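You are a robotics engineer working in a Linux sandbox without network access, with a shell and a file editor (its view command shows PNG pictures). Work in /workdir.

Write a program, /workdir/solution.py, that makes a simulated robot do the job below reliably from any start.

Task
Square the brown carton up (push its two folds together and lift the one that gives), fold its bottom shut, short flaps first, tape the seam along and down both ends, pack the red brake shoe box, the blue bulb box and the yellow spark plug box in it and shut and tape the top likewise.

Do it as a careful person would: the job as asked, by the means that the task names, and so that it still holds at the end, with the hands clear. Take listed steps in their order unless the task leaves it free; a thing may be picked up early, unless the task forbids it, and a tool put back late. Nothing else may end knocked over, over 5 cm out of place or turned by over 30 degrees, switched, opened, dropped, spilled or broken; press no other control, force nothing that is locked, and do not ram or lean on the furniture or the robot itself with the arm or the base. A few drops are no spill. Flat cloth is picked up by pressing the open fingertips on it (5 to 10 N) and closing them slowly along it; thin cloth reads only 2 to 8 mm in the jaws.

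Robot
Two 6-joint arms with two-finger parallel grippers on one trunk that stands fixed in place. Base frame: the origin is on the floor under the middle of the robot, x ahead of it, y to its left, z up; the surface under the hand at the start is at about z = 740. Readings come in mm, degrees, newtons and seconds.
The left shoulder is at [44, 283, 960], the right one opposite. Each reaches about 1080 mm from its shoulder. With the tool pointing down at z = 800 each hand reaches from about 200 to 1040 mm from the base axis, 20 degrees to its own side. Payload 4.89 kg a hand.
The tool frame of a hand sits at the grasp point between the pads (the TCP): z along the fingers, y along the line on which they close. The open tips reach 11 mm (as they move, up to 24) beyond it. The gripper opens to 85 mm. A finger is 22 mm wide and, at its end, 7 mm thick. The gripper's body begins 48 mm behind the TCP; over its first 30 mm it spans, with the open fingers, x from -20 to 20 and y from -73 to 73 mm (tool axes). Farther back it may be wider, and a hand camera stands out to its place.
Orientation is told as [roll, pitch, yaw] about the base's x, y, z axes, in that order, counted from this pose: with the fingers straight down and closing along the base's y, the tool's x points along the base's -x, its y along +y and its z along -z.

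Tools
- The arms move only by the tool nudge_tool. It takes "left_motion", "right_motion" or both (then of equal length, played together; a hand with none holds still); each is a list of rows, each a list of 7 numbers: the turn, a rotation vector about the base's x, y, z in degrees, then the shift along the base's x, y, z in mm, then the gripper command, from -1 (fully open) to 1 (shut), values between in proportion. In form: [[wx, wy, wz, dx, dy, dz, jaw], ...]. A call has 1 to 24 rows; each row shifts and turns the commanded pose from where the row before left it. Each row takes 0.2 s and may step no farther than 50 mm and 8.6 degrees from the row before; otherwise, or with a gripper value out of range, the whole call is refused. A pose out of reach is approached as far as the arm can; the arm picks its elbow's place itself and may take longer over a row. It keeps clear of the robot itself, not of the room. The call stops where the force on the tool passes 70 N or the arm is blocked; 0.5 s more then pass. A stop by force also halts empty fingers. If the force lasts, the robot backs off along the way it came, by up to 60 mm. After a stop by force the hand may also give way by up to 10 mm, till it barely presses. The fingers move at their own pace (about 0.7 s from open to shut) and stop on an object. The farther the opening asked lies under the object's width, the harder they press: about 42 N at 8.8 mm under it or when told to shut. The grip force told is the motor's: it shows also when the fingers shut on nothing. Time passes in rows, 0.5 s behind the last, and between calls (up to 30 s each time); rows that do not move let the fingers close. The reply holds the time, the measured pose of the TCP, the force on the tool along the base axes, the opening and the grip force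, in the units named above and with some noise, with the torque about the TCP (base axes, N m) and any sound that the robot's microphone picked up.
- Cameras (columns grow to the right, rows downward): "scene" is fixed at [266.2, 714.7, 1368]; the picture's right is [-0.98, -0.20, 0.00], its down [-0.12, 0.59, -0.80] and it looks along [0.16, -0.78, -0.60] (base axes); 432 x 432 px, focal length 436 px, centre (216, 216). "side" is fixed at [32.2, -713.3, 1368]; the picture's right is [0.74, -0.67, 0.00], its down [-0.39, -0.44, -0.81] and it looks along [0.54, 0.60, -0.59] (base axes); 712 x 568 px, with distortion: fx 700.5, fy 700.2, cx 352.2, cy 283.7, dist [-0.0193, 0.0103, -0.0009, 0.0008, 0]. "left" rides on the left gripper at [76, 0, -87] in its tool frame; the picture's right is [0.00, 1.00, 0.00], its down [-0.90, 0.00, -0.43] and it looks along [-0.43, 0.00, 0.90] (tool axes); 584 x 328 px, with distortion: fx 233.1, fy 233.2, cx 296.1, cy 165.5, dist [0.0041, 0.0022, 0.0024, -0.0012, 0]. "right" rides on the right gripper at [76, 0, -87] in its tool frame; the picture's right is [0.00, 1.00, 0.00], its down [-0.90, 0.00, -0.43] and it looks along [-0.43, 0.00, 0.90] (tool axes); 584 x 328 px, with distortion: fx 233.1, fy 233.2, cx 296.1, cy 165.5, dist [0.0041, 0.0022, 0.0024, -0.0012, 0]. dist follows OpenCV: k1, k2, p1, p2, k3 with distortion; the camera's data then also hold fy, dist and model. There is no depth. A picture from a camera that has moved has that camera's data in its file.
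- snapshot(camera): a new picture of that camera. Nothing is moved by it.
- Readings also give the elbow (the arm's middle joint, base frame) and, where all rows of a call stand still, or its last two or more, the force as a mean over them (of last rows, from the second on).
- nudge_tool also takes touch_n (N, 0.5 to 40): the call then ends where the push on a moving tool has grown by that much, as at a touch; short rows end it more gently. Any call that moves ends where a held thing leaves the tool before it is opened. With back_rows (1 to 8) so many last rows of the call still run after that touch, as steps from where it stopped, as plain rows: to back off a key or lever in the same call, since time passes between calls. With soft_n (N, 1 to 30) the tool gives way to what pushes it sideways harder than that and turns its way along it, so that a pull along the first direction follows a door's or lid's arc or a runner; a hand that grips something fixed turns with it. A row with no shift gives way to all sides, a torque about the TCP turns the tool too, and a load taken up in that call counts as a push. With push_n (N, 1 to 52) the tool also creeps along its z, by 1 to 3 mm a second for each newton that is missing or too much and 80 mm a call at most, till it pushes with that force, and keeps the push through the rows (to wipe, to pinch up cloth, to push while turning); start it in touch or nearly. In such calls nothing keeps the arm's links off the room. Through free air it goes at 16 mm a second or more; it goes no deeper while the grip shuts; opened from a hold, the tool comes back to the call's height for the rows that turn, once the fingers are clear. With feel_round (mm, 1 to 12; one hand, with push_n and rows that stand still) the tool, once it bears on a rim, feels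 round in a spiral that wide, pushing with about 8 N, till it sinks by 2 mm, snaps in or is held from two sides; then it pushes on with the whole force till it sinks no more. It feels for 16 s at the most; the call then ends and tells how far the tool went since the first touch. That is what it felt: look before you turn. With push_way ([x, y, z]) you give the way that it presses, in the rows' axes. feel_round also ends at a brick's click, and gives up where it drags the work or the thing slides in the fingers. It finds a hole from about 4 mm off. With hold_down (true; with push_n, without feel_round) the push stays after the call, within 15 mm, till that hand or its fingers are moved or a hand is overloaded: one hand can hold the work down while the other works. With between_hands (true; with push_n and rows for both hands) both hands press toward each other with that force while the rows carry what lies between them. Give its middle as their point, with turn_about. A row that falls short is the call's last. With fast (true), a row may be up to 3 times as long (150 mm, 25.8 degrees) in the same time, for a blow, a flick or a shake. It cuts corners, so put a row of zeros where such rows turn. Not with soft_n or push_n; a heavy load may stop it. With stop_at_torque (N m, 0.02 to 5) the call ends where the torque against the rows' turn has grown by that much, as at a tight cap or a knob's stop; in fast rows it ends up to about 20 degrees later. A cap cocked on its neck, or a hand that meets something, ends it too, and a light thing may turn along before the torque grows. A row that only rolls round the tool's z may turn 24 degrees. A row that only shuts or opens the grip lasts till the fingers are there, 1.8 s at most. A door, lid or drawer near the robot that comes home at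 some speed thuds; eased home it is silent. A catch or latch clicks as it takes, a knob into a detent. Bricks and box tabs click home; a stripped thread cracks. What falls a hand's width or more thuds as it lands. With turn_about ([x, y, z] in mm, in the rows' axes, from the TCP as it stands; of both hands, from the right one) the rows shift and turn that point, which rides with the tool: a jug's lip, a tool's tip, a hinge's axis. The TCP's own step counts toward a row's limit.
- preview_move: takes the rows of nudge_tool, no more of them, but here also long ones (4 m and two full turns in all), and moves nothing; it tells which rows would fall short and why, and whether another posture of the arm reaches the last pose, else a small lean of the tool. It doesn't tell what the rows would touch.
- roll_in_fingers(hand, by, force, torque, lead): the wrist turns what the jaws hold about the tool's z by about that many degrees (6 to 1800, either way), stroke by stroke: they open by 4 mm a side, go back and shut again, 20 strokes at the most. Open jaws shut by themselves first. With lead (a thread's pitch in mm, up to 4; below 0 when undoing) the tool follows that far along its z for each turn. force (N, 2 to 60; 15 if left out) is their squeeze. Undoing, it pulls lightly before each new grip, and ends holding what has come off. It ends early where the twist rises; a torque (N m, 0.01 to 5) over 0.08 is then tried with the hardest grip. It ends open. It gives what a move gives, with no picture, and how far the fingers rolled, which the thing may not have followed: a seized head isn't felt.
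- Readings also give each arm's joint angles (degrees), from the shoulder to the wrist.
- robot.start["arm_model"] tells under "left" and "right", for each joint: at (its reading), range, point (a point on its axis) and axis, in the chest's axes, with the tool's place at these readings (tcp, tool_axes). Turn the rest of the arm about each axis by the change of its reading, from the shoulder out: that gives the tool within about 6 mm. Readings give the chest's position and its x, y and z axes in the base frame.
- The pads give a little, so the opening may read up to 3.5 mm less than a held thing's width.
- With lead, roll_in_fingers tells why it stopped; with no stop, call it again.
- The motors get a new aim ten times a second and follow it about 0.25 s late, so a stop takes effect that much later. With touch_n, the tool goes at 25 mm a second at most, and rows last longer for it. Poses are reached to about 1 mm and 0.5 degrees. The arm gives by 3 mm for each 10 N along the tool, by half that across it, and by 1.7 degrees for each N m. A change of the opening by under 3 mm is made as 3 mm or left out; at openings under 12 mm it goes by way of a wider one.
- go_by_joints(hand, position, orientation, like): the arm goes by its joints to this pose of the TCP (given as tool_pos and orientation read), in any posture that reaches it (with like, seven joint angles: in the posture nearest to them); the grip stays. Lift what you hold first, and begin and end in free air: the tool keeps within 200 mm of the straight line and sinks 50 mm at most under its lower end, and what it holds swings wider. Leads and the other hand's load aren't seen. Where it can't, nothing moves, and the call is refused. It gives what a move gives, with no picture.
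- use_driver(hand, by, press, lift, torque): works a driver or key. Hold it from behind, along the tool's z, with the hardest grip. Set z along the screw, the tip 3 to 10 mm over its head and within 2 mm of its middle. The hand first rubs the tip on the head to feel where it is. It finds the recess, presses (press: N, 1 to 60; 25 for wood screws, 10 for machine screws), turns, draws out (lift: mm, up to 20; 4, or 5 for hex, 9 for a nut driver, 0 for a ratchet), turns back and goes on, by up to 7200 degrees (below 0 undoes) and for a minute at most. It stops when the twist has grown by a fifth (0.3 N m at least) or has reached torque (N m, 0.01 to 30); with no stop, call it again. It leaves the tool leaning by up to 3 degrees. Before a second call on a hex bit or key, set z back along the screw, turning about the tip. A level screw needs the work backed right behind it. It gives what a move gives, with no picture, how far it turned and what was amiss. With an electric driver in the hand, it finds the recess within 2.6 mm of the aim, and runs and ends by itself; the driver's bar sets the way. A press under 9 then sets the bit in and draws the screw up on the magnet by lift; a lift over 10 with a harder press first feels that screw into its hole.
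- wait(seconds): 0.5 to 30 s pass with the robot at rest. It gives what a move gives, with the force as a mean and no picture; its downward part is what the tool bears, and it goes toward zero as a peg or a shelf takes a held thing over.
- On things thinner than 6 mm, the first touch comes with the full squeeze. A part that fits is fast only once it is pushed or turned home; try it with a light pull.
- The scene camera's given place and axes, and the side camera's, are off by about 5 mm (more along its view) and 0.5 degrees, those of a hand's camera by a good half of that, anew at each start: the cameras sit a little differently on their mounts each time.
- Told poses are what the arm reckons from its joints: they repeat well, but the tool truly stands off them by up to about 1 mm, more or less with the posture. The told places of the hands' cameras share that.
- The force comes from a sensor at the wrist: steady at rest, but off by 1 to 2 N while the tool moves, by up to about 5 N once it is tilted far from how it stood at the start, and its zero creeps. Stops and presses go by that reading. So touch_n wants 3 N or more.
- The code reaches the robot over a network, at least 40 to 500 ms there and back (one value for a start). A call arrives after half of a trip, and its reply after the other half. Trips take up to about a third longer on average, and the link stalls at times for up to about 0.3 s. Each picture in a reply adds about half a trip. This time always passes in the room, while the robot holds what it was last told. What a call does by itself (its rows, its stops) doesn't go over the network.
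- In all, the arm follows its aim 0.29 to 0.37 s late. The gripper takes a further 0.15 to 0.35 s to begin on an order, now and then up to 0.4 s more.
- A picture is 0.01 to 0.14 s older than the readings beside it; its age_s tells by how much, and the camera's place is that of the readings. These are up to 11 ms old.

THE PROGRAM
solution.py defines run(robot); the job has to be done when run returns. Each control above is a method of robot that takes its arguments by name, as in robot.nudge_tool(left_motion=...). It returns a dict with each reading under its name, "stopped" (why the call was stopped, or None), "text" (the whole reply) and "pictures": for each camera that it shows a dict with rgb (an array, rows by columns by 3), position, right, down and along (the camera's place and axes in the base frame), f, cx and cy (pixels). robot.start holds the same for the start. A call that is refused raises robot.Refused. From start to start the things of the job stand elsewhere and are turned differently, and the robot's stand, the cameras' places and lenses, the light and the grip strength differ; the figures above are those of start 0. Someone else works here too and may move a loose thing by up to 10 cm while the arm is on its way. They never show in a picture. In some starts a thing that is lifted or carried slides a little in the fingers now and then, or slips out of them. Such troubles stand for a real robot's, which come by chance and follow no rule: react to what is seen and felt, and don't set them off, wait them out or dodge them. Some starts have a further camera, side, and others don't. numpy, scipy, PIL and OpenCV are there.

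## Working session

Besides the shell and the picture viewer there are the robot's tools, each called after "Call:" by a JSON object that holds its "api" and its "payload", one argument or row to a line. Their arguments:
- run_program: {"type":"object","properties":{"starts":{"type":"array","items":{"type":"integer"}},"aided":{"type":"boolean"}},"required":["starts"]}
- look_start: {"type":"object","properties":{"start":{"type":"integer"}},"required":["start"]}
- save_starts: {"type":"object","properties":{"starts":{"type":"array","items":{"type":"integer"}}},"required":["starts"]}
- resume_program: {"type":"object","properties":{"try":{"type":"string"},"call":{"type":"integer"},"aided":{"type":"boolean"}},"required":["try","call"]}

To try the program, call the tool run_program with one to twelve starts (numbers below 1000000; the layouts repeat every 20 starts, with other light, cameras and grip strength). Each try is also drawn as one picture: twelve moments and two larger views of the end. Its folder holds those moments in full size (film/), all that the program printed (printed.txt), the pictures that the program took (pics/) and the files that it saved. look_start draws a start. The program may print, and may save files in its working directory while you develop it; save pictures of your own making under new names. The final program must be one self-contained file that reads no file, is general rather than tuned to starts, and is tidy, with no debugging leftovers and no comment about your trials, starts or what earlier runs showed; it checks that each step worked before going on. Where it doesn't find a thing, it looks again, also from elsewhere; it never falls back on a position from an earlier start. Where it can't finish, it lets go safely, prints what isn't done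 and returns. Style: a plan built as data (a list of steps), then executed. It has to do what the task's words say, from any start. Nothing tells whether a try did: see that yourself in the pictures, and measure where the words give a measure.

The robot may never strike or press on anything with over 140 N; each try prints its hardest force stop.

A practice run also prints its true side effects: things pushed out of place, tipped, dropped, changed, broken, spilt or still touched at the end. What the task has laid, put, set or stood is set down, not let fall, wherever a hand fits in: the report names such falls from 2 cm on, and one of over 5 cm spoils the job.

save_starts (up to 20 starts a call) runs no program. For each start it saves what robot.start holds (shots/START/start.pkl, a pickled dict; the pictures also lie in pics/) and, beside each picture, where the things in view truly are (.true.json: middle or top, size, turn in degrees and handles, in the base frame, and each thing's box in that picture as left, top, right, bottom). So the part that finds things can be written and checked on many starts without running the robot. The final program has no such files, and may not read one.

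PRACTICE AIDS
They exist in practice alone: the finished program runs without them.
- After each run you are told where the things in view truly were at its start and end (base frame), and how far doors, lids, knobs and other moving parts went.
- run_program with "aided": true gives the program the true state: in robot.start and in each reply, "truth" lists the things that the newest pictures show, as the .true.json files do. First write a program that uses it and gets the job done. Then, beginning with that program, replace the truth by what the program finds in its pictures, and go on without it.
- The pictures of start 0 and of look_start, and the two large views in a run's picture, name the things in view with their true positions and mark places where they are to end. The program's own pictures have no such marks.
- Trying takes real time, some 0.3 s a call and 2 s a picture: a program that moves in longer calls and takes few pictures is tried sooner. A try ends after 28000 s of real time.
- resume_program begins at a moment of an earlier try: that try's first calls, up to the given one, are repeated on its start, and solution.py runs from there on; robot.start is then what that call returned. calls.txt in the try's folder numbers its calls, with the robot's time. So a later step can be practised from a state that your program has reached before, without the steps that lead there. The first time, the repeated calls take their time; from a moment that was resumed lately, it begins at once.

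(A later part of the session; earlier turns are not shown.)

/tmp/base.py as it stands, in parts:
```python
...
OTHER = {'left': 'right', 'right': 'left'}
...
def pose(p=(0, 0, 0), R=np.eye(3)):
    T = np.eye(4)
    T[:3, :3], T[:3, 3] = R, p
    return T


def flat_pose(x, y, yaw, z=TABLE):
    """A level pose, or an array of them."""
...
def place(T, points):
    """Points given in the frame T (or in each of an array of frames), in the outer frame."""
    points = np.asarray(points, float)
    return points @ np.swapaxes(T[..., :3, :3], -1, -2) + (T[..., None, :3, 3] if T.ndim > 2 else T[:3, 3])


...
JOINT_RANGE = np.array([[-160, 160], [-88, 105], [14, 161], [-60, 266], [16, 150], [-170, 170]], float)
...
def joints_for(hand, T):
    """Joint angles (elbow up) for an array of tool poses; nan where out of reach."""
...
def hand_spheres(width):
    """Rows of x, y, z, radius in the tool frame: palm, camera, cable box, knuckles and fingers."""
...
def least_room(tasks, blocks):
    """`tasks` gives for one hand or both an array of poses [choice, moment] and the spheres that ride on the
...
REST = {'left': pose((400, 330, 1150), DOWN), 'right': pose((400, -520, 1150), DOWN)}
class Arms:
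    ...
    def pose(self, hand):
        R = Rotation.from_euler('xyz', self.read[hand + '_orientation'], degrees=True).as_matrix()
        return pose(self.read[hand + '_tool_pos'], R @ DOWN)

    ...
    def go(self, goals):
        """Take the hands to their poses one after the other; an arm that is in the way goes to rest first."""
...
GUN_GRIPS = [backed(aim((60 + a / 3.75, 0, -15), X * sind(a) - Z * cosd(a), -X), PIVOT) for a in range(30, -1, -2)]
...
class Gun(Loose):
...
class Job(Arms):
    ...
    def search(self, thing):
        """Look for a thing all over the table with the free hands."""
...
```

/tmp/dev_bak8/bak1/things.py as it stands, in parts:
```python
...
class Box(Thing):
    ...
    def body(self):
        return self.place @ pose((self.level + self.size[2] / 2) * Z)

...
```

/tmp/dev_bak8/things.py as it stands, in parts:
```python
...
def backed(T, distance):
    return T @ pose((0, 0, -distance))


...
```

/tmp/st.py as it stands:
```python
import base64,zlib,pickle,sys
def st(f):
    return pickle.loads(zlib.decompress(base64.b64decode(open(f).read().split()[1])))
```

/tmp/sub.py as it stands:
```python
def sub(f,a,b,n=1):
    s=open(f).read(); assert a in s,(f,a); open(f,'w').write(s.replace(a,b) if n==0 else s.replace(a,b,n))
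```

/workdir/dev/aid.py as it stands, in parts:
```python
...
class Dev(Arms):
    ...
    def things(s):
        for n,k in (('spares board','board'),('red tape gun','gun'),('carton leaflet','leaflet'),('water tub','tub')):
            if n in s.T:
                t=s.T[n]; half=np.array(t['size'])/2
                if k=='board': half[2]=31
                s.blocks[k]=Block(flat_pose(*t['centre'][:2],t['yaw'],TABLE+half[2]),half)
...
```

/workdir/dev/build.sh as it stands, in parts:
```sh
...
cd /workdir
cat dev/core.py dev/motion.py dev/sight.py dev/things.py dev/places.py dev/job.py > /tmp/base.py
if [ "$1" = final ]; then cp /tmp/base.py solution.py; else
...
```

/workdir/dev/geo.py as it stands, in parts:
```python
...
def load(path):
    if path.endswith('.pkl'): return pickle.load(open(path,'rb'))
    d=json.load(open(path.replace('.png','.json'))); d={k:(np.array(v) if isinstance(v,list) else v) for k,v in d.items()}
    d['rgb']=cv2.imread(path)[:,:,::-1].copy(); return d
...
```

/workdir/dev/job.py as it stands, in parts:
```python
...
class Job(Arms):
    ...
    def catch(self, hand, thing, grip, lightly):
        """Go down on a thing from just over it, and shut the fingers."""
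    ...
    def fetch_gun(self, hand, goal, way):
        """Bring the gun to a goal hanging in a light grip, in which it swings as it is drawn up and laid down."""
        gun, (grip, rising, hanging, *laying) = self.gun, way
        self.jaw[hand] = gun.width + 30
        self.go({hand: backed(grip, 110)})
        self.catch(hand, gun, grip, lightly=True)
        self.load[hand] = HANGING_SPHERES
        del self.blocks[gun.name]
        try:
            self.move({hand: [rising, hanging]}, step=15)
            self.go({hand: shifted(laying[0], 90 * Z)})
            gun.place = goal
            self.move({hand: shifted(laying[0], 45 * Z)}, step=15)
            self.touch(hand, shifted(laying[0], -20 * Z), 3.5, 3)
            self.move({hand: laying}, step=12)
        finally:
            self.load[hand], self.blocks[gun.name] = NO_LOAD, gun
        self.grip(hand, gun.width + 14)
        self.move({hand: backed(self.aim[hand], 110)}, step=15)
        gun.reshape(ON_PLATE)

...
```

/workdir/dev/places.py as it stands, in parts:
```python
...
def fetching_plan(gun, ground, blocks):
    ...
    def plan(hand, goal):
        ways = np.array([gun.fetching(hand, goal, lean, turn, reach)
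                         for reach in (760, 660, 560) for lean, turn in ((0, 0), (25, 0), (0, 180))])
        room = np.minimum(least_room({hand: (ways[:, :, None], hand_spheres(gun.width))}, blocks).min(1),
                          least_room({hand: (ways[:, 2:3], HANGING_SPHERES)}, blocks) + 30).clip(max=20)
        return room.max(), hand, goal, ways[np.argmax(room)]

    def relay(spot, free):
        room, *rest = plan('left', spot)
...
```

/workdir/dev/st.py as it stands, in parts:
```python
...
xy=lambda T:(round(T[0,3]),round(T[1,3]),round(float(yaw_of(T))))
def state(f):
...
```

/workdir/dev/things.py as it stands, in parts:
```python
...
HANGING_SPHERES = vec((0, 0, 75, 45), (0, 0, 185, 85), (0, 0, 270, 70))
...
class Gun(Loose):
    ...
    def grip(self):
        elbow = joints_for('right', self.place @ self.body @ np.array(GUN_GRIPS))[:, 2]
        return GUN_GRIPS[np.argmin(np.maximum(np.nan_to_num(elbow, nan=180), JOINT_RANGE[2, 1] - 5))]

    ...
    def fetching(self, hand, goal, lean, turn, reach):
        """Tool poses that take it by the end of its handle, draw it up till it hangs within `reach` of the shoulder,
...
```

```bash
cd /workdir; cat dev/core.py
```

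```text
"""Squares a flat carton up, shuts and tapes its bottom, packs three boxes in it, and shuts and tapes its top.

The things are found with the hand cameras. PLAN, at the end, lists the steps. Units are mm, degrees and newtons.
"""
import itertools

import cv2
import numpy as np
from scipy import ndimage, optimize, stats
from scipy.spatial.transform import Rotation

X, Y, Z = np.eye(3)
HANDS = ('left', 'right')
OTHER = {'left': 'right', 'right': 'left'}
TABLE = 740.0


# ---------------------------------------------------------------- geometry

def vec(*v):
    return np.array(v, float)


def unit(v):
    v = np.asarray(v, float)
    return v / np.linalg.norm(v, axis=-1, keepdims=True)


def sind(a):
    return np.sin(np.radians(a))


def cosd(a):
    return np.cos(np.radians(a))


def wrap(a, mid=0.0, period=360.0):
    return (a - mid + period / 2) % period - period / 2 + mid


def heading(a):
    return vec(cosd(a), sind(a), 0)


def cross(a, b):
    return a[..., [1, 2, 0]] * b[..., [2, 0, 1]] - a[..., [2, 0, 1]] * b[..., [1, 2, 0]]


def rot(axis, degrees):
    x, y, z = unit(axis)
    K = np.array([[0, -z, y], [z, 0, -x], [-y, x, 0]])
    return np.eye(3) + sind(degrees) * K + (1 - cosd(degrees)) * K @ K


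def pose(p=(0, 0, 0), R=np.eye(3)):
    T = np.eye(4)
    T[:3, :3], T[:3, 3] = R, p
    return T


def flat_pose(x, y, yaw, z=TABLE):
    """A level pose, or an array of them."""
    T = np.tile(np.eye(4), np.shape(yaw) + (1, 1))
    T[..., 0, 0] = T[..., 1, 1] = cosd(yaw)
    T[..., 1, 0], T[..., 0, 1] = sind(yaw), -sind(yaw)
    T[..., 0, 3], T[..., 1, 3], T[..., 2, 3] = x, y, z
    return T


def aim(p, z, x):
    """The pose at p with its z along z and its x as near as can be to x."""
    z = unit(z)
    x = unit(x - z * (x @ z))
    return pose(p, np.column_stack([x, cross(z, x), z]))


def shifted(T, d):
    return pose(T[:3, 3] + d, T[:3, :3])


def backed(T, distance):
    return T @ pose((0, 0, -distance))


def place(T, points):
    """Points given in the frame T (or in each of an array of frames), in the outer frame."""
    points = np.asarray(points, float)
    return points @ np.swapaxes(T[..., :3, :3], -1, -2) + (T[..., None, :3, 3] if T.ndim > 2 else T[:3, 3])


def inv(T):
    return np.linalg.inv(T)


def turn_between(A, B):
    return Rotation.from_matrix(B[:3, :3] @ A[:3, :3].T).as_rotvec(degrees=True)


def blend(A, B, t):
    R = Rotation.from_rotvec(turn_between(A, B) * t, degrees=True).as_matrix()
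    return pose(A[:3, 3] + (B[:3, 3] - A[:3, 3]) * t, R @ A[:3, :3])


def apart(A, B):
    """Distance in mm and angle in degrees between two poses."""
    return np.linalg.norm(A[:3, 3] - B[:3, 3]), np.linalg.norm(turn_between(A, B))


def close(A, B, distance, angle):
    return all(np.less(apart(A, B), (distance, angle)))


def yaw_of(T):
    return np.degrees(np.arctan2(T[..., 1, 0], T[..., 0, 0]))


def slide(A, B, t):
    """The level pose a fraction t of the way from A to B, which may be arrays of poses."""
    x, y = np.moveaxis((A + t * (B - A))[..., :2, 3], -1, 0)
    return flat_pose(x, y, yaw_of(A) + t * wrap(yaw_of(B) - yaw_of(A)))


# ---------------------------------------------------------------- the arms

SHOULDER = vec(60, -420, 960)
UPPER_ARM, FOREARM, SIDE_STEP, WRIST, HAND = 425.0, 392.0, 134.0, 100.0, 242.0
JOINT_RANGE = np.array([[-160, 160], [-88, 105], [14, 161], [-60, 266], [16, 150], [-170, 170]], float)
MIRROR = np.diag([1.0, -1.0, 1.0, 1.0])


def joints_for(hand, T):
    """Joint angles (elbow up) for an array of tool poses; nan where out of reach."""
    T = MIRROR @ T @ MIRROR if hand == 'left' else np.asarray(T)
    x, z = T[..., :3, 0], T[..., :3, 2]
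    w = T[..., :3, 3] - HAND * z - SHOULDER
    with np.errstate(invalid='ignore', divide='ignore'):
        q1 = np.arctan2(w[..., 1], w[..., 0]) - np.arcsin(SIDE_STEP / np.hypot(w[..., 0], w[..., 1]))
        out = np.stack([np.cos(q1), np.sin(q1), 0 * q1], -1)
        side = cross(Z, out)
        q5 = np.arccos((z * side).sum(-1))
        d = unit(cross(z, side))
        far, high = ((w - WRIST * d) * out).sum(-1), (w - WRIST * d)[..., 2]
        q3 = np.arccos((far ** 2 + high ** 2 - UPPER_ARM ** 2 - FOREARM ** 2) / (2 * UPPER_ARM * FOREARM))
        q2 = np.arctan2(far, high) - np.arctan2(FOREARM * np.sin(q3), UPPER_ARM + FOREARM * np.cos(q3))
        q4 = q2 + q3 + np.arctan2(d[..., 2], (d * out).sum(-1))
        q6 = np.arctan2((cross(x, d) * z).sum(-1), -(d * x).sum(-1))
    return wrap(np.degrees(np.stack([q1, q2, q3, q4, q5, q6], -1)), JOINT_RANGE.mean(1))


def skeleton(hand, q):
    """The tool poses and the link spheres (centres, radii) for an array of joint angles."""
    q1, q2, q3, q4, q5, q6 = np.radians(q).T[:, :, None]
    out = np.cos(q1) * X + np.sin(q1) * Y
    side = cross(Z, out)
    elbow = SHOULDER + UPPER_ARM * (np.sin(q2) * out + np.cos(q2) * Z)
    wrist = elbow + FOREARM * (np.sin(q2 + q3) * out + np.cos(q2 + q3) * Z)
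    d = np.cos(q2 + q3 - q4) * out - np.sin(q2 + q3 - q4) * Z
    z = np.cos(q5) * side + np.sin(q5) * cross(side, d)
    x = -np.cos(q6) * d - np.sin(q6) * cross(z, d)
    knee = wrist + SIDE_STEP * side
    hub = knee + WRIST * d
    T = np.tile(np.eye(4), (len(q), 1, 1))
    T[:, :3] = np.stack([x, cross(z, x), z, hub + HAND * z], -1)
    foot = SHOULDER + 0 * out
    links = [(foot - 100 * Z, foot + 20 * Z, 66, 2), (foot + 138 * side, elbow + 138 * side, 62, 7),
             (elbow + 175 * side + (foot - elbow) / 28, elbow, 72, 1),
             (elbow + 70 * side, elbow + 20 * side, 60, 2), (elbow + 7 * side, wrist + 7 * side, 46, 8),
             (wrist - 8 * side, knee, 43, 4), (knee - 18 * d, hub, 43, 3), (hub - 16 * z, hub + 135 * z, 43, 5)]
    centres = np.stack([a + (b - a) * t for a, b, _, n in links for t in np.linspace(0, 1, n)], 1)
    radii = np.concatenate([[r] * n for _, _, r, n in links])
    if hand == 'left':
        return MIRROR @ T @ MIRROR, centres * vec(1, -1, 1), radii
    return T, centres, radii


def tip_length(width):
    """How far the fingertips reach beyond the TCP at an opening."""
    return np.sqrt(56.8 ** 2 - (width / 2 - 5.44) ** 2) - 32.2


def hand_spheres(width):
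    """Rows of x, y, z, radius in the tool frame: palm, camera, cable box, knuckles and fingers."""
    tip = tip_length(width)
    side = [(24, -82, 22), (45 + width / 9, -74, 20), (width / 2 + 17, tip - 52, 18),
            (width / 2 + 5, tip - 28, 11), (width / 2 + 4, tip - 9, 9)]
    return np.array([(0, 0, -68, 22), (86, 0, -98, 20), (54, 0, -114, 15), (-42, 0, -101, 25)]
                    + [(0, s * y, z, r) for y, z, r in side for s in (-1, 1)], float)


class Block:
    """A box-shaped obstacle: the pose of its middle and its half sizes."""

    def __init__(self, T, half):
        self.T, self.half = T, np.asarray(half, float)

    def distance(self, points):
        d = np.abs((points - self.T[:3, 3]) @ self.T[:3, :3]) - self.half
        return np.linalg.norm(np.maximum(d, 0), axis=-1) + np.minimum(d.max(-1), 0)


TRUNK = {'plate': Block(pose((25, 0, 700)), (140, 572, 97)),
         'mast': Block(pose((-87, 0, 1150)), (32, 32, 360)),
         'head': Block(pose((-40, 0, 1520)), (60, 125, 60))}


def arm_spheres(hand, q, extra):
    """Link spheres followed by the spheres `extra`, which ride on the tool."""
    T, centres, radii = skeleton(hand, q)
    return np.concatenate([centres, place(T, extra[:, :3])], 1), np.concatenate([radii, extra[:, 3]])


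def gap(a, b):
    """The least gap between two sets of spheres, for each moment."""
    squares = (a[0] ** 2).sum(-1)[:, :, None] + (b[0] ** 2).sum(-1)[:, None] - 2 * a[0] @ b[0].transpose(0, 2, 1)
    return (np.sqrt(np.abs(squares)) - a[1][:, None] - b[1]).min((1, 2))


def clearances(hand, q, extra, blocks):
    """For each row of joint angles, the room in mm to each block, to the arm itself and to the joints' stops."""
    centres, radii = arm_spheres(hand, q, extra)
    room = {name: (b.distance(centres[:, 3:]) - radii[3:]).min(1) for name, b in {**TRUNK, **blocks}.items()}

    def part(first, last=None):
        return centres[:, first:last], radii[first:last]

    room['itself'] = np.minimum(gap(part(0, 8), part(20)), gap(part(10, 20), part(30))) + 12
    room['upper arm'] = gap(part(0, 8), part(30, 46)) - 22
    room['joints'] = 8 * np.minimum(q - JOINT_RANGE[:, 0], JOINT_RANGE[:, 1] - q).min(1)
    room['reach'] = (UPPER_ARM + FOREARM) * (cosd(JOINT_RANGE[2, 0] / 2) - cosd(q[:, 2] / 2))
    return {name: np.nan_to_num(r, nan=-999.0) for name, r in room.items()}


def least_room(tasks, blocks):
    """`tasks` gives for one hand or both an array of poses [choice, moment] and the spheres that ride on the
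    tool. Returns the least clearance of each choice; the joints have to get from each moment to the next."""
    rooms, bodies = [], []
    for hand, (poses, extra) in tasks.items():
        q = np.unwrap(joints_for(hand, poses), period=360, axis=-2).reshape(-1, 6)
        rooms += clearances(hand, q, extra, blocks).values()
        bodies.append(arm_spheres(hand, q, extra))
    if len(bodies) == 2:
        rooms.append(np.nan_to_num(gap(*bodies), nan=-999.0))
    return np.min(rooms, 0).reshape(poses.shape[:-2]).min(-1)
```

```bash
cd /workdir; sed -n 58,175p runs/069_start120/log.txt | grep -v "  fit " | cut -c1-220; grep -n "^23[3-6] " runs/069_start120/text.txt | cut -c1-60,340-900
```

```text
[118 291s] TROUBLE tape (0,) injected at [ 555. -328. 1141.]
[119 291s] t118 [346.0, -167.0, 876.0] -122.0 90  bw92 lw88 rw88 bbf90 lbf90 rbf90 fbf90 btf1 ltf0 rtf0 ftf1
[121 294s]   touch right 0.0 [1.7, -1.1, 1.6] 
[123 299s]   touch left 0.0 [0.4, -0.3, -1.2] 
[127 304s] FETCH 1 (655, -137, -91) true [[655.0, -136.0, 761.0]] -91.0 176 right (343, -573, -3)
[130 312s]   touch right 0.0 [-0.1, -0.8, 0.8] 
[134 327s] heard thud
[134 327s]    OFF {'right': [0.0, 0.0]} {'right': [-40.0, -9.0, 0.0, 110.0, 125.0, 73.0, 147.0]} stopped in row 12 (right hand): the held thing left the tool; the commanded pose is now the measured one
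[134 327s] TROUBLE tape (0,) a move was stopped: stopped in row 12 (right hand): the held thing left the tool; the commanded pose is now the measured one
[135 327s] t134 [344.0, -168.0, 876.0] -121.0 90  bw92 lw88 bbf53 lbf90 rbf89 fbf53 btf1 ltf0 ftf1
[137 330s]   touch left 0.0 [0.8, 0.8, -0.1] 
[138 330s]   touch right 0.0 [0.6, 0.6, 0.5] 
[152 362s] FETCH 1 (612, -472, -39) true [[611.0, -473.0, 761.0]] -38.0 176 right (343, -573, -3)
[155 370s]   touch right 0.0 [-0.3, 0.6, 0.5] 
[157 373s]    OFF {'right': [0.0, 0.0]} {'right': [-18.0, 21.0, 0.0, 119.0, 140.0, 90.0, 21.0]} stopped in row 3 (right hand): the held thing left the tool; the commanded pose is now the measured one
[157 373s] TROUBLE tape (0,) a move was stopped: stopped in row 3 (right hand): the held thing left the tool; the commanded pose is now the measured one
[158 373s] t157 [344.0, -168.0, 876.0] -121.0 90  bw92 lw88 bbf53 lbf90 rbf89 fbf53 btf1 ltf0 ftf1
[160 376s]   touch left 0.0 [0.7, 0.6, -0.6] 
[162 386s]   touch right 0.0 [-0.4, 0.0, -2.4] 
[186 437s] TROUBLE tape (0,) the tape gun was not found
[187 437s] t186 [334.0, -144.0, 876.0] -126.0 90  bw92 lw88 bbf53 lbf89 fbf53
[189 441s]   touch left 0.0 [-1.6, 0.5, 0.7] 
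[190 442s]   touch right 0.0 [0.5, 0.3, -4.2] 
[195 449s] FETCH 2 (614, -637, 85) true [[616.0, -637.0, 773.0]] 86.0 90 right (343, -573, -3)
[198 458s]   touch right 0.0 [0.3, 0.0, 0.9] 
[203 476s]   touch right 9.1 [1.1, 0.7, -3.0] stopped in row 21 (right hand): the force on the tool change
[224 518s] held [-0.0, -0.0, -2.4]
[236 536s]    OFF {'right': [0.0, 0.0]} {'right': [-62.0, -5.0, 0.0, 160.0, 174.0, 67.0, -48.0]} a pose was out of reach
[236 536s] TROUBLE tape (0,) a move was stopped: a pose was out of reach
[237 536s] t236 [333.0, -143.0, 876.0] -125.0 90  bw92 lw88 bbf90 lbf90 fbf90 btf0 ltf0 ftf1
[240 543s]   touch left 0.0 [0.9, 0.3, -1.2] 
[242 551s]   touch right 0.0 [0.9, 0.2, 0.6] 
[242 551s] carry (400, -199, -126) -180.0 -> (421, -218, -125) 0.0 -45.0 room [26.8]
[250 572s] squeeze [23.7, 23.6]
[269 607s] held [-0.1, -0.6, -2.7]
[281 625s]   touch right 0.0 [0.1, 1.1, 1.4] 
[285 633s] gun in hand [-3.1, -5.4, 1.6] g0 30 N 22.6 true [-1.9, -2.7, 2.4] w 22.0
[290 644s] gun in hand [-3.1, -5.4, 1.6] g0 30 N 22.7 true [-2.3, -2.5, 1.7] w 22.0
[291 646s]     roller [-152.2, -1.5, -56.0] F [0.3, 2.1, -2.4] M [0.1, -0.01, 0.07] w 22.0 L [-0.5, 0.5, 23.5] None
[292 647s]     roller [-152.1, -1.5, -56.0] F [0.3, 2.5, -2.5] M [0.06, -0.02, 0.07] w 22.0 L [-0.7, -0.1, 23.1] None
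[293 649s]     roller [-134.6, -1.4, -56.1] F [-1.2, 2.2, -2.7] M [0.08, 0.19, 0.06] w 22.0 L [0.2, 0.4, 23.2] None
[293 649s]   touch right 20.8 [2.5, -0.2, -2.7] stopped in row 9 (right hand): the force on the tool changed
[294 650s]     roller [-134.6, -0.2, -56.8] F [-3.2, 2.1, -2.6] M [0.04, 0.54, 0.0] w 22.0 L [-0.2, 0.2, 23.4] None
[295 652s]     roller [-133.4, -0.4, -56.6] F [-4.7, 2.2, -1.9] M [0.06, 0.77, -0.02] w 22.4 L [-0.4, -0.5, 23.5] None
[296 653s]     roller [-131.3, -0.5, -57.3] F [-4.9, 1.6, -1.6] M [0.13, 0.83, -0.02] w 22.4 L [0.2, -0.1, 23.6] None
161:233 t: 532.3 | left_tool_pos: [360.0, -250.4, 947.0] | l7.9, 180.5, 74.2, -15.9] | left_elbow: [187.1, 258.1, 1331.8] | right_tool_pos: [399.4, -574.1, 860.8] | right_orientation: [0.2, -30.0, -9.9] | right_wrist_force: [1.6, 0.0, 0.6] | right_mean force: [0.66, -0.02, 0.78] | right_wrist_torque: [0.02, 0.28, -0.04] | right_grip_width: 45.5 | right_finger_force: 0.0 | right_joint angles: [-62.7, -8.7, 0.0, 159.6, 169.8, 66.4, -48.9] | right_elbow: [37.0, -358.9, 1380.0] | right joints allow a turn about the tool's z of: [220.0, -120.0] | chest position: [-0.4, 0.2, 959.9] | chest axes: [[1.0, 0.0, 0.0003], [0.
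162:234 t: 533.6 | left_tool_pos: [360.0, -250.4, 947.0] | l7.1, 258.1, 1331.8] | right_tool_pos: [398.3, -574.8, 859.9] | right_orientation: [0.2, -29.9, -9.9] | right_wrist_force: [1.2, 0.3, 0.5] | right_wrist_torque: [-0.02, 0.23, -0.05] | right_grip_width: 45.5 | right_finger_force: 0.0 | right_joint angles: [-62.9, -8.7, 0.0, 159.7, 169.9, 66.3, -49.1] | right_elbow: [37.0, -360.0, 1380.0] | right joints allow a turn about the tool's z of: [220.0, -120.0] | chest position: [-0.4, 0.2, 959.9] | chest axes: [[1.0, 0.0, 0.0003], [0.0, 1.0, -0.0002], [-0.0003, 0.0002, 1.0]]
163:236 t: 535.7 | left_tool_pos: [359.9, -250.4, 947.0] | l86.1, 258.1, 1332.2] | right_tool_pos: [402.7, -575.7, 852.8] | right_orientation: [0.2, -29.9, -9.9] | right_wrist_force: [0.6, 0.1, 0.9] | right_wrist_torque: [-0.01, 0.19, -0.03] | right_grip_width: 45.5 | right_finger_force: 0.1 | right_joint angles: [-62.0, -5.1, 0.0, 159.6, 173.7, 66.7, -48.2] | right_elbow: [48.0, -383.0, 1383.1] | right hand out of reach, approached as far as the arm can: row 1 (row 1: the arm would meet the robot's body; short by 19.0 mm and 0.0 degrees) | right joints allow a turn about the tool's z of: [220.0, -120.0] | chest p
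```

```bash
cd /workdir; sed -n '/^class Gun/,/^class Ground/p' dev/things.py; sed -n '/^GUN_PARTS\|^ROLLER/,/^class Gun/p' dev/things.py | head -70
```

```text
class Gun(Loose):
    opening, squeeze, spheres, best_hold = 45.0, SHUT, GUN_SPHERES, GUN_HOLD

    def __init__(self):
        super().__init__('tape gun', None, 'red', (1500, 6000), 0.4, 180)
        self.reshape(ON_PLATE)

    def reshape(self, posture):
        self.shape, self.posture = (posture,), posture
        self.body, parts, self.width = POSTURES[posture]
        self.parts, self.least = moved(self.body, parts), 0.4 if posture == ON_PLATE else 0.5

    def shapes(self):
        postures = [ON_PLATE] if self.home is None else range(len(POSTURES))
        return [(p,) for p in sorted(postures, key=lambda p: p != self.posture)]

    @property
    def grip(self):
        elbow = joints_for('right', self.place @ self.body @ np.array(GUN_GRIPS))[:, 2]
        return GUN_GRIPS[np.argmin(np.maximum(np.nan_to_num(elbow, nan=180), JOINT_RANGE[2, 1] - 5))]

    def lifted(self):
        """Held level, its weight would turn it in the fingers: so the handle is drawn up about the nose till the gun
        hangs head down, well over the table. The nose is only pulled nearer where the arm would not reach."""
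        pull = np.clip(np.linalg.norm((place(self.place, GUN_NOSE * X) - SHOULDER)[:2]) - 700, 0, 120)
        nose = vec(GUN_NOSE, 0, -GUN_HEIGHT)
        return [pose(nose + (-pull * (a / 70) ** 2, 0, up), rot(Y, a)) @ pose(-nose)
                for a, up in ((0, 0), (12, 0), (24, 0), (36, 0), (48, 3), (60, 6), (70, 95))]

    def best_fit(self, pictures, within):
        """It may have fallen far. A red box looks much like its handle, so the head has to fit by itself as well."""
        T, total, quality = super().best_fit(pictures, np.inf)
        return T, total, quality and min(quality, agreement(pictures, moved(T, self.parts[1:]))[1] + 0.1)

    def fetching(self, hand, goal, lean, turn, reach):
        """Tool poses that take it by the end of its handle, draw it up till it hangs within `reach` of the shoulder,
        stand it on its nose at a goal, and lay it down there: on its plate or, if it is on edge, on its roll, from
        where it is tipped over."""
        def at_end(at, posture, lean, turn):
            return backed(at @ pose(place(POSTURES[posture][0], HANDLE_END), rot(Y, lean) @ rot(Z, turn) @ DOWN), 15)

        def laid(a):
            at = home @ pose((length * (1 - sind(a)), 0, 8 + (length - 25) * cosd(a) / cosd(first)))
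            return at_end(at, ON_ROLL if on_edge else ON_PLATE, -30 * cosd(a), turn + 180 * other_way)

        on_edge, other_way = self.posture in (ON_ROLL, ON_ROLLER), self.posture in (ON_BACK, ON_ROLLER)
        home, first = (goal @ flat_pose(35, 45, 10, 0), 18) if on_edge else (goal @ pose(30 * X), 6)
        length = GUN_NOSE - HANDLE_END[0]
        tipping = [home @ pose((0, -27, 6), rot(X, a)) @ pose(27 * Y) @ inv(home) @ laid(90) for a in (15, 30, 45, 55)]
        out = (place(self.place, HANDLE_END) - SHOULDER * (1, 1 if hand == 'right' else -1, 1)) * (1, 1, 0)
        pull = unit(out) * max(np.linalg.norm(out) - reach, 0)
        taking = [at_end(shifted(self.place, up * Z - share * pull), self.posture, a, turn)
                  for up, share, a in ((0, 0, lean), (120, 0.3, lean), (350, 1, 0))]
        return [*taking, *map(laid, np.linspace(first, 90, 12)), *tipping * on_edge]


class Box(Loose):
    """A box that lies on the board, the table or the carton's floor; on its back, unless it has fallen."""
    hand = 'left'

    def __init__(self, hue):
        super().__init__(hue + ' box', None, hue, (250, 1.1e4), 0.35, 360)
        self.reshape(BOARD_HEIGHT, False)

    def reshape(self, *shape):
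        self.shape = self.level, self.on_side = shape
        self.size = vec(*BOX_SIZES[self.hue])[[0, 2, 1] if self.on_side else [0, 1, 2]]
        self.body = pose((self.level + self.size[2] / 2) * Z)
        self.parts = [(self.hue, place(self.body, centred(self.size)))]
        self.grip = self.best_hold = box_grip(self.hue, self.size)
        self.width, self.opening, self.squeeze = np.minimum(self.size[1] + vec(0, 26, -9), WIDE)
        radius = np.hypot(*self.size[1:]) / 2
        self.spheres = np.array([(x, 0, 0, radius) for x in np.linspace(-1, 1, 3) * (self.size[0] - radius) / 2])

    def shapes(self):
        sides = [False] if self.home is None else [False, True]
        return [self.shape] + [s for s in itertools.product((BOARD_HEIGHT, 0), sides) if s != self.shape]

    def twins(self, T):
        return spun([T], 180)

    def lifted(self):
        return [pose(up * Z) for up in range(0, 121, 30)]

    def looks(self):
        """Its colour has to end where the box does."""
        return [('not ' + self.hue, place(self.body, centred(self.size + 24)))] + self.parts

    def spot(self, pictures, within=140, shapes=None):
        """A box that is still at its place also lies as it did. Of any other, one picture does not tell the height."""
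        if shapes or len(pictures) > 1:
            return super().spot(pictures, within, shapes)
        before = self.place
        if super().spot(pictures, within, [self.shape]) and apart(before, self.place)[0] < 12:
            return True
        self.place = before
        return False
ROLLER, ROLLER_RADIUS = vec(235, -33, 0), 12.5

BOARD_HEIGHT = 18.0
LEAFLET_FOOT = pose((-96, 0, 0), rot(Y, 27))
LEAFLET = [('paper', place(LEAFLET_FOOT, cuboid((0,), (-210, 210), (0, 297))))]
BOX_SIZES = {'red': (115, 56, 36), 'blue': (78, 46, 44), 'yellow': (90, 28, 27)}
# Where each box goes so that the hand fits in beside it: x, y, yaw and roll in the carton, and the grip's offset.
PACKING = {'red': (-53, -11, -56, -5, 14), 'blue': (57, -18, -127, 8, 8), 'yellow': (-3, 32, 139, -8, -20)}


def leaning_parts(angle):
    """The carton on its lower long wall, with its short walls lifted by `angle` toward +x."""
    lower = cuboid((-121, 121), (-134, 134), (2,))
    return [('card', np.vstack([lower, lower + (SHORT * cosd(angle), 0, max(SHORT * sind(angle) - 2, 7))]))]


def carton_parts(roll, folds):
    """The panels of the squared carton over its place on the table; x runs along the long walls.

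    `folds[end, kind, side]` are the angles of the flaps."""
    panels = []
    for kind, (out, across, half, wide, hinge) in enumerate(((X, Y, LONG / 2, SHORT / 2, SHORT_HINGE),
                                                             (Y, X, SHORT / 2, LONG / 2, LONG_HINGE))):
        for side in (0, 1):
            axes = np.array([(2 * side - 1) * out, across, Z])
            panels.append(cuboid((half, half + CARD), (-wide - CARD, wide + CARD), (-hinge, hinge)) @ axes)
            for end in (BOTTOM, TOP):
                flap = place(pose((half, 0, hinge), rot(Y, -folds[end, kind, side])),
                             cuboid((0, CARD), (-wide, wide), (0, FLAP)))
                panels.append(flap * (1, 1, 2 * end - 1) @ axes)
    turned = np.array(panels) @ rot(X, roll).T
    return [('open card', panel - turned[..., 2].min() * Z) for panel in turned]


def middle_height(roll, folds):
    return carton_parts(roll, folds)[0][1][:, 2].mean()


def block_round(T, parts):
    corners = np.vstack([points for _, points in parts])
    return Block(T @ pose((corners.min(0) + corners.max(0)) / 2), np.ptp(corners, axis=0) / 2)


def riding(spheres, grip):
    """Spheres of a held thing, in the frame of the tool that stands at `grip` in the thing's frame."""
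    return np.column_stack([place(inv(grip), spheres[:, :3]), spheres[:, 3]])


def swung(grip, like):
    """A grip that is turned like another about the fingertips, where a thing pivots between them."""
    return backed(pose(backed(grip, -PIVOT)[:3, 3], like[:3, :3]), PIVOT)


def fingertips(point, outward, lean, width, up=Z):
    """The hand leaning from `up` toward `outward`, camera outside, the inner edge of both tips at `point`."""
    T = aim(point, -up * cosd(lean) - outward * sind(lean), outward)
    return T @ pose((FINGER / 2, 0, -tip_length(width)))


def squaring_hands(angle, mirrored):
    """Hand poses at the low fold and at the rising fold, in the frame of the carton's lower long wall.

    On its way up the second hand takes one finger off the fold, raises it and swings it over the top wall.
    Pressing with that one, it holds the carton by itself."""
    lean = np.clip(angle - 65, 0, 30)
    squeeze = OVERLAP * np.interp(angle, (8, 15, 25), (1, 0.5, 0))
    rise = 22 * sind(lean)
    low = vec(-121 + squeeze + rise * cosd(angle) - np.interp(angle, (20, 70), (0, 3)), 0, 1 + rise)
    tilt, twist = np.interp(angle, (42, 66), (0, 30)), np.interp(angle, (34, 42, 66, 88), (0, -8, -8, 60))
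    depth = np.interp(angle, (0, 30, 86, 93, 100, 112, 135), (15, 22, 22, 32, 32, 28, 26.5))
```

```bash
cd /workdir; grep -n "^154 \|^167 " runs/069_start134/text.txt | cut -c640-1000; grep -n "GUN_GRIPS\|^GUN_HOLD\|^PIVOT\|^HANDLE_END\|^HANGING" -A1 dev/things.py | head -30; cat dev/st.py; cat dev/t_hold2.py | head -20; ls runs/069_start134 | head -30; python3 -c "
import pickle
w=pickle.load(open('dev/truth.pkl','rb')); print(type(w), list(w)[:3]); k=list(w)[0]; print(w[k] if not isinstance(w,list) else w[0])" | cut -c1-1500
```

```text
.0] | right hand out of reach, approached as far as the arm can: row 1 (row 1: the arm would meet the other arm; short by 22.0 mm and 0.0 degrees) | right joints allow a turn about the tool's z of: [70.0, -270.0] | chest position: [-0.0, -0.0, 959.8] | chest axes: [[1.0, 0.0, 0.0], [0.0, 1.0, 0.0], [0.0, 0.0, 1.0]]
] | right hand out of reach, approached as far as the arm can: row 1 (row 1: the arm would meet the other arm; short by 18.0 mm and 0.0 degrees) | right joints allow a turn about the tool's z of: [70.0, -270.0] | chest position: [0.1, -0.0, 959.8] | chest axes: [[1.0, 0.0, -0.0001], [0.0, 1.0, 0.0], [0.0001, 0.0, 1.0]]
36:HANGING_SPHERES = vec((0, 0, 75, 45), (0, 0, 185, 85), (0, 0, 270, 70))
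37-# What the camera of the hand that holds it sees: the sides of the handle; the edges of the plate, roll and handle.
--
47:PIVOT = 22.0
48:GUN_GRIPS = [backed(aim((60 + a / 3.75, 0, -15), X * sind(a) - Z * cosd(a), -X), PIVOT) for a in range(30, -1, -2)]
49:GUN_HOLD = GUN_GRIPS[0]
50-ROLLER, ROLLER_RADIUS = vec(235, -33, 0), 12.5
--
428:        elbow = joints_for('right', self.place @ self.body @ np.array(GUN_GRIPS))[:, 2]
429:        return GUN_GRIPS[np.argmin(np.maximum(np.nan_to_num(elbow, nan=180), JOINT_RANGE[2, 1] - 5))]
430-
# load a saved state offline
import base64,pickle,zlib,warnings; warnings.simplefilter('ignore')
exec(open('/tmp/base.py').read())
np.set_printoptions(precision=1,suppress=True,linewidth=200)
xy=lambda T:(round(T[0,3]),round(T[1,3]),round(float(yaw_of(T))))
def state(f):
    s=object.__new__(Job); n,blob=open(f).read().split(); made={}
    def real(v):
        if isinstance(v,tuple) and len(v)==4 and isinstance(v[0],str) and v[0]=='obj':
            if v[2] not in made:
                made[v[2]]=o=object.__new__(globals()[v[1]]); o.__dict__.update({a:(np.float64(b) if a=='free' else real(b)) for a,b in v[3].items()})
            return made[v[2]]
        if isinstance(v,dict): return {a:real(b) for a,b in v.items()}
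        return v
    s.__dict__.update(real(pickle.loads(zlib.decompress(base64.b64decode(blob))))); return s
exec(open('dev/ld.py').read())
np.set_printoptions(precision=1,suppress=True,linewidth=200)
D=pickle.load(open('/tmp/holds.pkl','rb')); dk={r[0]:r for r in pickle.load(open('/tmp/dark.pkl','rb'))}; E=[]
for f,tool,true,x in D:
    if len(sys.argv)>1 and not (f in dk and dk[f][3]>int(sys.argv[1])): continue
    b=swung(shifted(true,vec(2,0,1)),GUN_HOLD); h=seen_hold(P('runs/'+f),tool,b); e=(place(true@inv(h),ROLLER)-ROLLER)[[0,2]]; E.append(e)
    print(f,x,dk[f][3] if f in dk else '-',vec(turn_between(GUN_HOLD,h)[1],*(h-GUN_HOLD)[[0,2],3]),e,'<<<' if abs(e[0])>9 or abs(e[1])>6 else '')
print(np.mean(E,0),np.std(E,0))
c004l.json
c004l.png
c005r.json
c005r.png
c009l.json
c009l.png
c010r.json
c010r.png
c015l.json
c015l.png
c016r.json
c016r.png
c019l.json
c019l.png
c020r.json
c020r.png
c024l.json
c024l.png
c025r.json
c025r.png
c042l.json
c042l.png
c043r.json
c043r.png
c045l.json
c045l.png
c046r.json
c046r.png
c052l.json
c052l.png
<class 'dict'> [0, 1, 2]
{'brown carton': {'name': 'brown carton', 'centre': [386.0, -152.0, 742.0], 'size': [240.0, 101.0, 4.0], 'yaw': -63.0, 'tilt': 0, 'foot_top_z': [740.0, 743.0]}, 'red brake shoe box': {'name': 'red brake shoe box', 'centre': [491.0, 324.0, 776.0], 'size': [115.0, 56.0, 36.0], 'yaw': 26.0, 'tilt': 0, 'foot_top_z': [758.0, 794.0], 'box': [373, -1, 448, 42]}, 'inside': {'name': 'brown carton inside', 'top': [347.0, -172.0, 828.0], 'size': [228.0, 158.0], 'yaw': -63.0}, 'blue bulb box': {'name': 'blue bulb box', 'centre': [524.0, 240.0, 780.0], 'size': [78.0, 46.0, 44.0], 'yaw': 22.0, 'tilt': 0, 'foot_top_z': [758.0, 802.0], 'box': [292, -1, 355, 56]}, 'yellow spark plug box': {'name': 'yellow spark plug box', 'centre': [556.0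, 162.0, 771.0], 'size': [90.0, 28.0, 27.0], 'yaw': 19.0, 'tilt': 0, 'foot_top_z': [758.0, 785.0], 'box': [220, -2, 276, 87]}, 'spares board': {'name': 'spares board', 'centre': [524.0, 240.0, 749.0], 'size': [160.0, 280.0, 18.0], 'yaw': 22.0, 'tilt': 0, 'foot_top_z': [740.0, 758.0], 'box': [182, -2, 449, 120]}, 'water tub': {'name': 'water tub', 'centre': [816.0, 300.0, 767.0], 'size': [175.0, 135.0, 55.0], 'yaw': -90.0, 'tilt': 0, 'foot_top_z': [740.0, 795.0], 'box': [293, 179, 419, 264]}, 'back top flap': {'name': 'brown carton back top flap', 'centre': [547.0, -261.0, 752.0], 'handles': [[578.0, -245.0, 752.0]], 'moves': 'turns', 'axis': [-0.46, 0.89, 0.0], 'pivot': [509.0, -280.0, 752.0], 'now': 0.0, 'shut_open': [90.0, 0.0], 'box': [-8, 11, 3, 29]}, 'ca
```

```bash
cd /workdir; export OMP_NUM_THREADS=1; cat > /tmp/t_gr.py <<'E'
exec(open('dev/st.py').read())
w=pickle.load(open('dev/truth.pkl','rb'))
import glob,re
seen={}
for f in sorted(glob.glob('runs/06[4-9]_start*/state1.txt')):
    n=int(re.search(r'start(\d+)',f).group(1))
    if n%20 in seen: continue
    try: s=state(f)
    except Exception as e: continue
    seen[n%20]=s.gun.place
seen[99]=flat_pose(343-15,-573,-9)
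for k in sorted(seen):
    g=Gun(); g.place=seen[k]
    G=g.place@g.body@np.array(GUN_GRIPS)
    el=np.array([joints_for('right',G@pose((0,0,-b)))[:,2] for b in (0,45,100)])
    i=np.argmin(np.maximum(np.nan_to_num(el[0],nan=180),156)); j=np.argmin(np.maximum(np.nan_to_num(el.max(0),nan=180),158))
    print(k,xy(g.place),i,el[:,i],j,el[:,j])
E
python3 /tmp/t_gr.py; grep -n "fit tape gun" runs/069_start120/log.txt | tail -12 | cut -c1-150
```

```text
0 (343, -575, -2) 6 [154.9 155.1 153.1] 5 [156.1 156.6 154.8]
1 (346, -580, -2) 5 [155.2 155.7 154. ] 4 [156.4 157.2 155.6]
2 (571, -629, 0) 0 [124.1 127.5 130.5] 0 [124.1 127.5 130.5]
3 (315, -557, 0) 10 [155.  153.8 150.3] 8 [157.6 156.8 153.5]
4 (334, -656, -6) 0 [154.4 156.4 156.1] 0 [154.4 156.4 156.1]
6 (334, -603, -8) 5 [155.  155.6 154. ] 4 [156.2 157.1 155.7]
7 (436, -521, 6) 0 [150.6 153.7 155.4] 0 [150.6 153.7 155.4]
8 (392, -617, -5) 0 [151.1 153.9 155.1] 0 [151.1 153.9 155.1]
9 (373, -662, -4) 0 [149.  151.2 151.9] 0 [149.  151.2 151.9]
11 (295, -558, -1) 12 [155.2 153.3 149.1] 10 [157.8 156.3 152.3]
13 (371, -580, 2) 1 [155.8 157.8 157.4] 1 [155.8 157.8 157.4]
14 (350, -624, 9) 0 [154.6 155.6 154.3] 0 [154.6 155.6 154.3]
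15 (347, -649, 6) 0 [152.4 153.5 152.5] 0 [152.4 153.5 152.5]
16 (332, -511, -3) 10 [155.3 154.2 150.9] 9 [156.7 155.8 152.7]
17 (278, -578, 0) 12 [155.9 153.8 149.6] 11 [157.2 155.2 151. ]
18 (350, -615, -3) 1 [155.8 157.6 157.1] 1 [155.8 157.6 157.1]
19 (393, -621, 7) 0 [149.7 151.5 151.6] 0 [149.7 151.5 151.6]
99 (328, -573, -9) 7 [155.9 155.9 153.5] 6 [157.2 157.5 155.3]
140:[235 534s]   fit tape gun (1,) (380, -573, 170) q0.97 n3123 err [-202.8, 1.3] -0.4
141:[235 534s]   fit tape gun (2,) (396, -571, -10) q0.31 n2560 err [2.8, 4.5] 0.4
142:[235 534s]   fit tape gun (3,) (401, -577, -7) q0.36 n2883 err [7.6, 2.3] 2.7
153:[258 586s]   fit tape gun (0,) (391, -574, -10) q0.70 n5052 err [-1.9, 0.8] -0.1
154:[258 586s]   fit tape gun (1,) (391, -570, 169) q0.14 n1518 err [-191.4, 4.7] -1.0
155:[258 586s]   fit tape gun (2,) (392, -573, -8) q0.33 n2250 err [-0.9, 5.1] 1.8
156:[258 586s]   fit tape gun (3,) (396, -570, -9) q0.36 n2471 err [2.7, 7.0] 1.4
162:[279 620s]   fit tape gun (0,) (392, -574, -10) q0.86 n6328 err [-1.1, -0.2] -0.4
163:[279 620s]   fit tape gun (1,) (382, -573, 170) q0.98 n3140 err [-201.2, 1.0] -0.4
164:[279 620s]   fit tape gun (2,) (396, -571, -9) q0.31 n2551 err [2.6, 4.6] 0.6
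165:[279 620s]   fit tape gun (3,) (402, -573, -10) q0.36 n2952 err [8.5, 2.4] 0.2
225:[348 741s]   fit tape gun (0,) (340, -575, -3) q0.88 n6621 err [-2.3, -0.6] -0.2
```

```bash
cd /workdir; python3 - <<'E'
import re
for n,calls in (('120',[112,113,114,115,116,130,131,132,133,134,155,156,157,198,199,200,201,202,203,204]),('134',[120,121,122,123,124])):
  for l in open('runs/069_start%s/text.txt'%n):
    k=int(l.split()[0]) if l.split() and l.split()[0].isdigit() else -1
    if k in calls:
        g=lambda key:(re.search(key+r': ([^|]*)',l) or [0,''])[1]
        print(n,k,g('t'),g('right_tool_pos'),g('right_orientation'),g('right_wrist_force'),g('right_grip_width'),g('right_finger_force'))
E
grep -l FETCH runs/*/log.txt | head -20
```

```text
120 112 279.9  [452.4, -579.2, 877.3]  [0.2, 6.0, -2.8]  [-1.1, 0.1, -1.2]  22.0  22.6 
120 113 283.4  [552.1, -584.1, 1023.1]  [0.4, 40.3, -2.6]  [0.0, -1.1, -3.1]  22.0  22.6 
120 115 285.5  [553.9, -506.2, 1049.3]  [6.4, 37.4, -9.7]  [0.3, -1.1, -2.8]  22.0  22.3 
120 116 287.4  [555.2, -328.2, 1140.0]  [22.3, 40.1, -25.4]  [2.0, -0.8, 1.1]  29.7  0.1 
120 130 312.1  [655.2, -97.8, 774.0]  [0.0, 0.0, -91.0]  [-0.1, -0.8, 0.8]  51.4  0.0 
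120 131 313.7  [655.3, -97.9, 773.9]  [-0.1, 0.0, -91.0]  [-0.4, -0.2, 0.8]  22.0  7.4 
120 132 319.4  [655.7, -98.5, 1123.8]  [0.0, 0.1, -91.0]  [0.2, 0.3, -3.7]  22.0  6.9 
120 133 323.6  [454.3, -449.9, 1507.4]  [43.7, 19.1, -142.8]  [0.7, 0.8, -3.5]  24.8  13.0 
120 134 326.6  [578.8, -584.6, 1138.2]  [0.3, 29.7, 177.4]  [0.9, 0.1, 0.3]  18.9  0.0 
120 155 369.8  [582.1, -447.4, 773.7]  [0.0, -0.2, -39.0]  [-0.3, 0.6, 0.5]  52.1  0.0 
120 156 371.6  [582.1, -447.4, 773.7]  [0.0, -0.2, -39.1]  [-0.8, 0.0, 0.2]  22.0  7.0 
120 157 372.9  [582.1, -447.5, 811.6]  [0.3, 0.1, -39.0]  [0.0, 0.2, -1.8]  22.0  7.0 
120 198 457.9  [610.9, -672.0, 772.6]  [0.0, -0.1, 85.4]  [0.3, 0.0, 0.9]  62.3  0.0 
120 199 460.2  [611.0, -672.1, 772.7]  [0.0, 0.0, 85.4]  [0.4, -0.3, 1.1]  33.9  11.2 
120 200 465.9  [611.3, -672.2, 1122.3]  [0.0, -0.1, 85.4]  [-0.3, 0.3, -4.6]  33.9  11.3 
120 201 469.8  [530.0, -511.7, 1124.7]  [0.0, -28.6, 7.3]  [1.3, -0.4, -4.1]  33.9  11.2 
120 202 471.3  [530.3, -511.4, 1079.6]  [0.0, -28.6, 7.3]  [1.0, 0.7, -3.8]  33.9  11.6 
120 203 476.3  [530.3, -511.8, 1023.0]  [0.0, -28.5, 7.3]  [1.1, 0.7, -3.0]  33.9  11.6 
120 204 482.0  [361.8, -531.4, 880.4]  [0.0, -11.0, 6.6]  [-0.9, 0.4, 2.5]  33.9  11.6 
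134 120 274.2  [558.5, -594.3, 1021.3]  [-0.2, 39.6, 8.1]  [0.2, 0.9, -4.3]  22.0  41.7 
134 122 276.0  [584.2, -524.1, 1022.8]  [7.1, 36.8, 8.2]  [-0.2, 0.6, -3.5]  22.0  41.5 
134 123 277.8  [633.3, -341.6, 1048.9]  [24.9, 33.0, 7.0]  [-0.8, 0.9, 0.6]  29.5  0.1 
134 124 279.4  [633.0, -341.5, 1049.1]  [25.0, 32.9, 6.9]  [-0.7, 0.8, 0.5]  0.0  33.8 
runs/057_start27/log.txt
runs/057_start29/log.txt
runs/057_start30/log.txt
runs/058_start52/log.txt
runs/068_start100/log.txt
runs/068_start114/log.txt
runs/069_start120/log.txt
runs/069_start134/log.txt
```

```bash
cd /workdir; cp -r dev /tmp/dev_bak9; cat > /tmp/ed1.py <<'E'
exec(open('/tmp/sub.py').read())
sub('dev/things.py','''        elbow = joints_for('right', self.place @ self.body @ np.array(GUN_GRIPS))[:, 2]
        return GUN_GRIPS[np.argmin(np.maximum(np.nan_to_num(elbow, nan=180), JOINT_RANGE[2, 1] - 5))]
''','''        """The best of the grips that the elbow can bend far enough for."""
        grips = self.place @ self.body @ np.array(GUN_GRIPS)
        elbow = np.max([joints_for('right', backed(grips, back))[:, 2] - spare
                        for back, spare in ((0, 0), (50, 2), (100, 2))], 0)
        return GUN_GRIPS[np.argmin(np.maximum(np.nan_to_num(elbow, nan=180), JOINT_RANGE[2, 1] - 5))]
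''')
sub('dev/job.py','''        self.go({hand: backed(grip, 110)})
        self.catch(hand, gun, grip, lightly=True)
''','''        self.go({OTHER[hand]: REST[OTHER[hand]]})
        self.go({hand: backed(grip, 110)})
        self.catch(hand, gun, grip, lightly=True)
        if self.read[hand + '_finger_force'] < 10:
            self.grip(hand, gun.width - 6)
''')
sub('dev/places.py','''        ways = np.array([gun.fetching(hand, goal, lean, turn, reach)
                         for reach in (760, 660, 560) for lean, turn in ((0, 0), (25, 0), (0, 180))])
        room = np.minimum(least_room({hand: (ways[:, :, None], hand_spheres(gun.width))}, blocks).min(1),
                          least_room({hand: (ways[:, 2:3], HANGING_SPHERES)}, blocks) + 30).clip(max=20)
        return room.max(), hand, goal, ways[np.argmax(room)]
''','''        ways = np.array([gun.fetching(hand, goal, lean, turn, reach)
                         for reach in (760, 660, 560) for lean in (0, 25) for turn in (0, 180)])
        room = np.minimum(least_room({hand: (ways[:, :, None], hand_spheres(gun.width))}, blocks).min(1),
                          least_room({hand: (ways[:, 2:3], HANGING_SPHERES)}, blocks) + 30).clip(max=20)
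        twist = np.nan_to_num(np.ptp(joints_for(hand, ways[:, 2:4])[..., 5], axis=1))
        return room.max(), hand, goal, ways[np.argmax(room - 5 * (twist > 190))]
''')
E
python3 /tmp/ed1.py; cat dev/build.sh; cat dev/e_fall.txt; ls runs/069_start134/state*; sed -n 58,92p runs/069_start134/log.txt | grep -v "  fit" | cut -c1-200
```

```text
#!/bin/bash
# usage: build.sh final | build.sh [statefile] < body
cd /workdir
cat dev/core.py dev/motion.py dev/sight.py dev/things.py dev/places.py dev/job.py > /tmp/base.py
if [ "$1" = final ]; then cp /tmp/base.py solution.py; else
{ cat /tmp/base.py dev/aid2.py; if [ -n "$1" ]; then echo "STATE='$(cat $1)'"; echo "resume at call $(cut -d' ' -f1 $1)" >&2; else echo "STATE=None"; fi; cat; } > solution.py; fi
python3 -m py_compile solution.py && python3 -m pyflakes solution.py 2>/dev/null | head
TRIES=12
def run(robot):
    j=begin(robot); j.most=12; rng=np.random.default_rng(int(abs(robot.start['left_tool_pos'][0])*10)); left=[5]; on=[False]
    travel,move=Dev.travel,Dev.move
    def tr(s,h,g):
        on[0]=h=='right' and 'right' in s.held and left[0]>0 and s.gun.place is not None and g[1,3]>-330
        try: travel(s,h,g)
        finally: on[0]=False
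    def mv(s,paths,**k):
        p=paths.get('right')
        if on[0] and isinstance(p,list) and len(p)>6 and (rng.random()<0.5 or p[-1] is p[-2]):
            n=int(rng.integers(1,len(p)-4)); left[0]-=1; on[0]=False
            move(s,{'right':p[:n]}); s.jaw['right']=30; s.run({'right':p[n:n+5]}); s.grip('right',0); s.wait(1)
            raise Trouble('injected at %s'%s.aim['right'][:3,3].round())
        move(s,paths,**k)
    Dev.travel,Dev.move=tr,mv
    steps(j,0,6)
runs/069_start134/state1.txt
runs/069_start134/state2.txt
runs/069_start134/state3.txt
runs/069_start134/state4.txt
runs/069_start134/state5.txt
[125 281s] TROUBLE tape (0,) injected at [ 633. -340. 1049.]
[126 281s] t125 [378.0, -172.0, 876.0] -119.0 90  bw92 lw88 rw88 bbf90 lbf90 rbf90 fbf90 btf2 rtf0 ftf1
[128 284s]   touch right 0.0 [-0.6, 0.8, 0.5] 
[130 288s]   touch left 0.0 [-0.6, 0.6, 1.0] 
[137 297s] FETCH 2 (577, -272, -66) true [[609.0, -327.0, 908.0]] -71.0 90 right (350, -622, 8)
[141 308s]   touch right 47.4 [0.3, -1.4, 3.9] stopped in row 3 (right hand): the force on the tool changed
[141 308s] TROUBLE tape (0,) something was in the way
[142 308s] t141 [372.0, -171.0, 876.0] -117.0 90  bw92 lw88 rw88 bbf53 lbf89 rbf90 fbf53 btf1 ltf0 rtf0
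[144 310s]   touch left 0.0 [-1.0, 0.2, 1.1] 
[146 320s]   touch right 0.0 [-0.4, 0.5, -0.1] 
[151 326s] FETCH 3 (609, -185, -86) true [[609.0, -180.0, 772.0]] -86.0 90 right (350, -622, 8)
[154 333s]    OFF {'right': [0.0, 0.0]} {'right': [14.0, 25.0, 0.0, 101.0, 127.0, 90.0, 100.0]} a pose was out of reach
[154 333s] TROUBLE tape (0,) a move was stopped: a pose was out of reach
[155 333s] t154 [341.0, -133.0, 876.0] -120.0 90  bw90 lw90 rw90 bbf53 lbf89 rbf89 fbf53 btf1 ltf0 rtf0
[157 336s]   touch left 0.0 [-0.7, 0.4, 0.9] 
```

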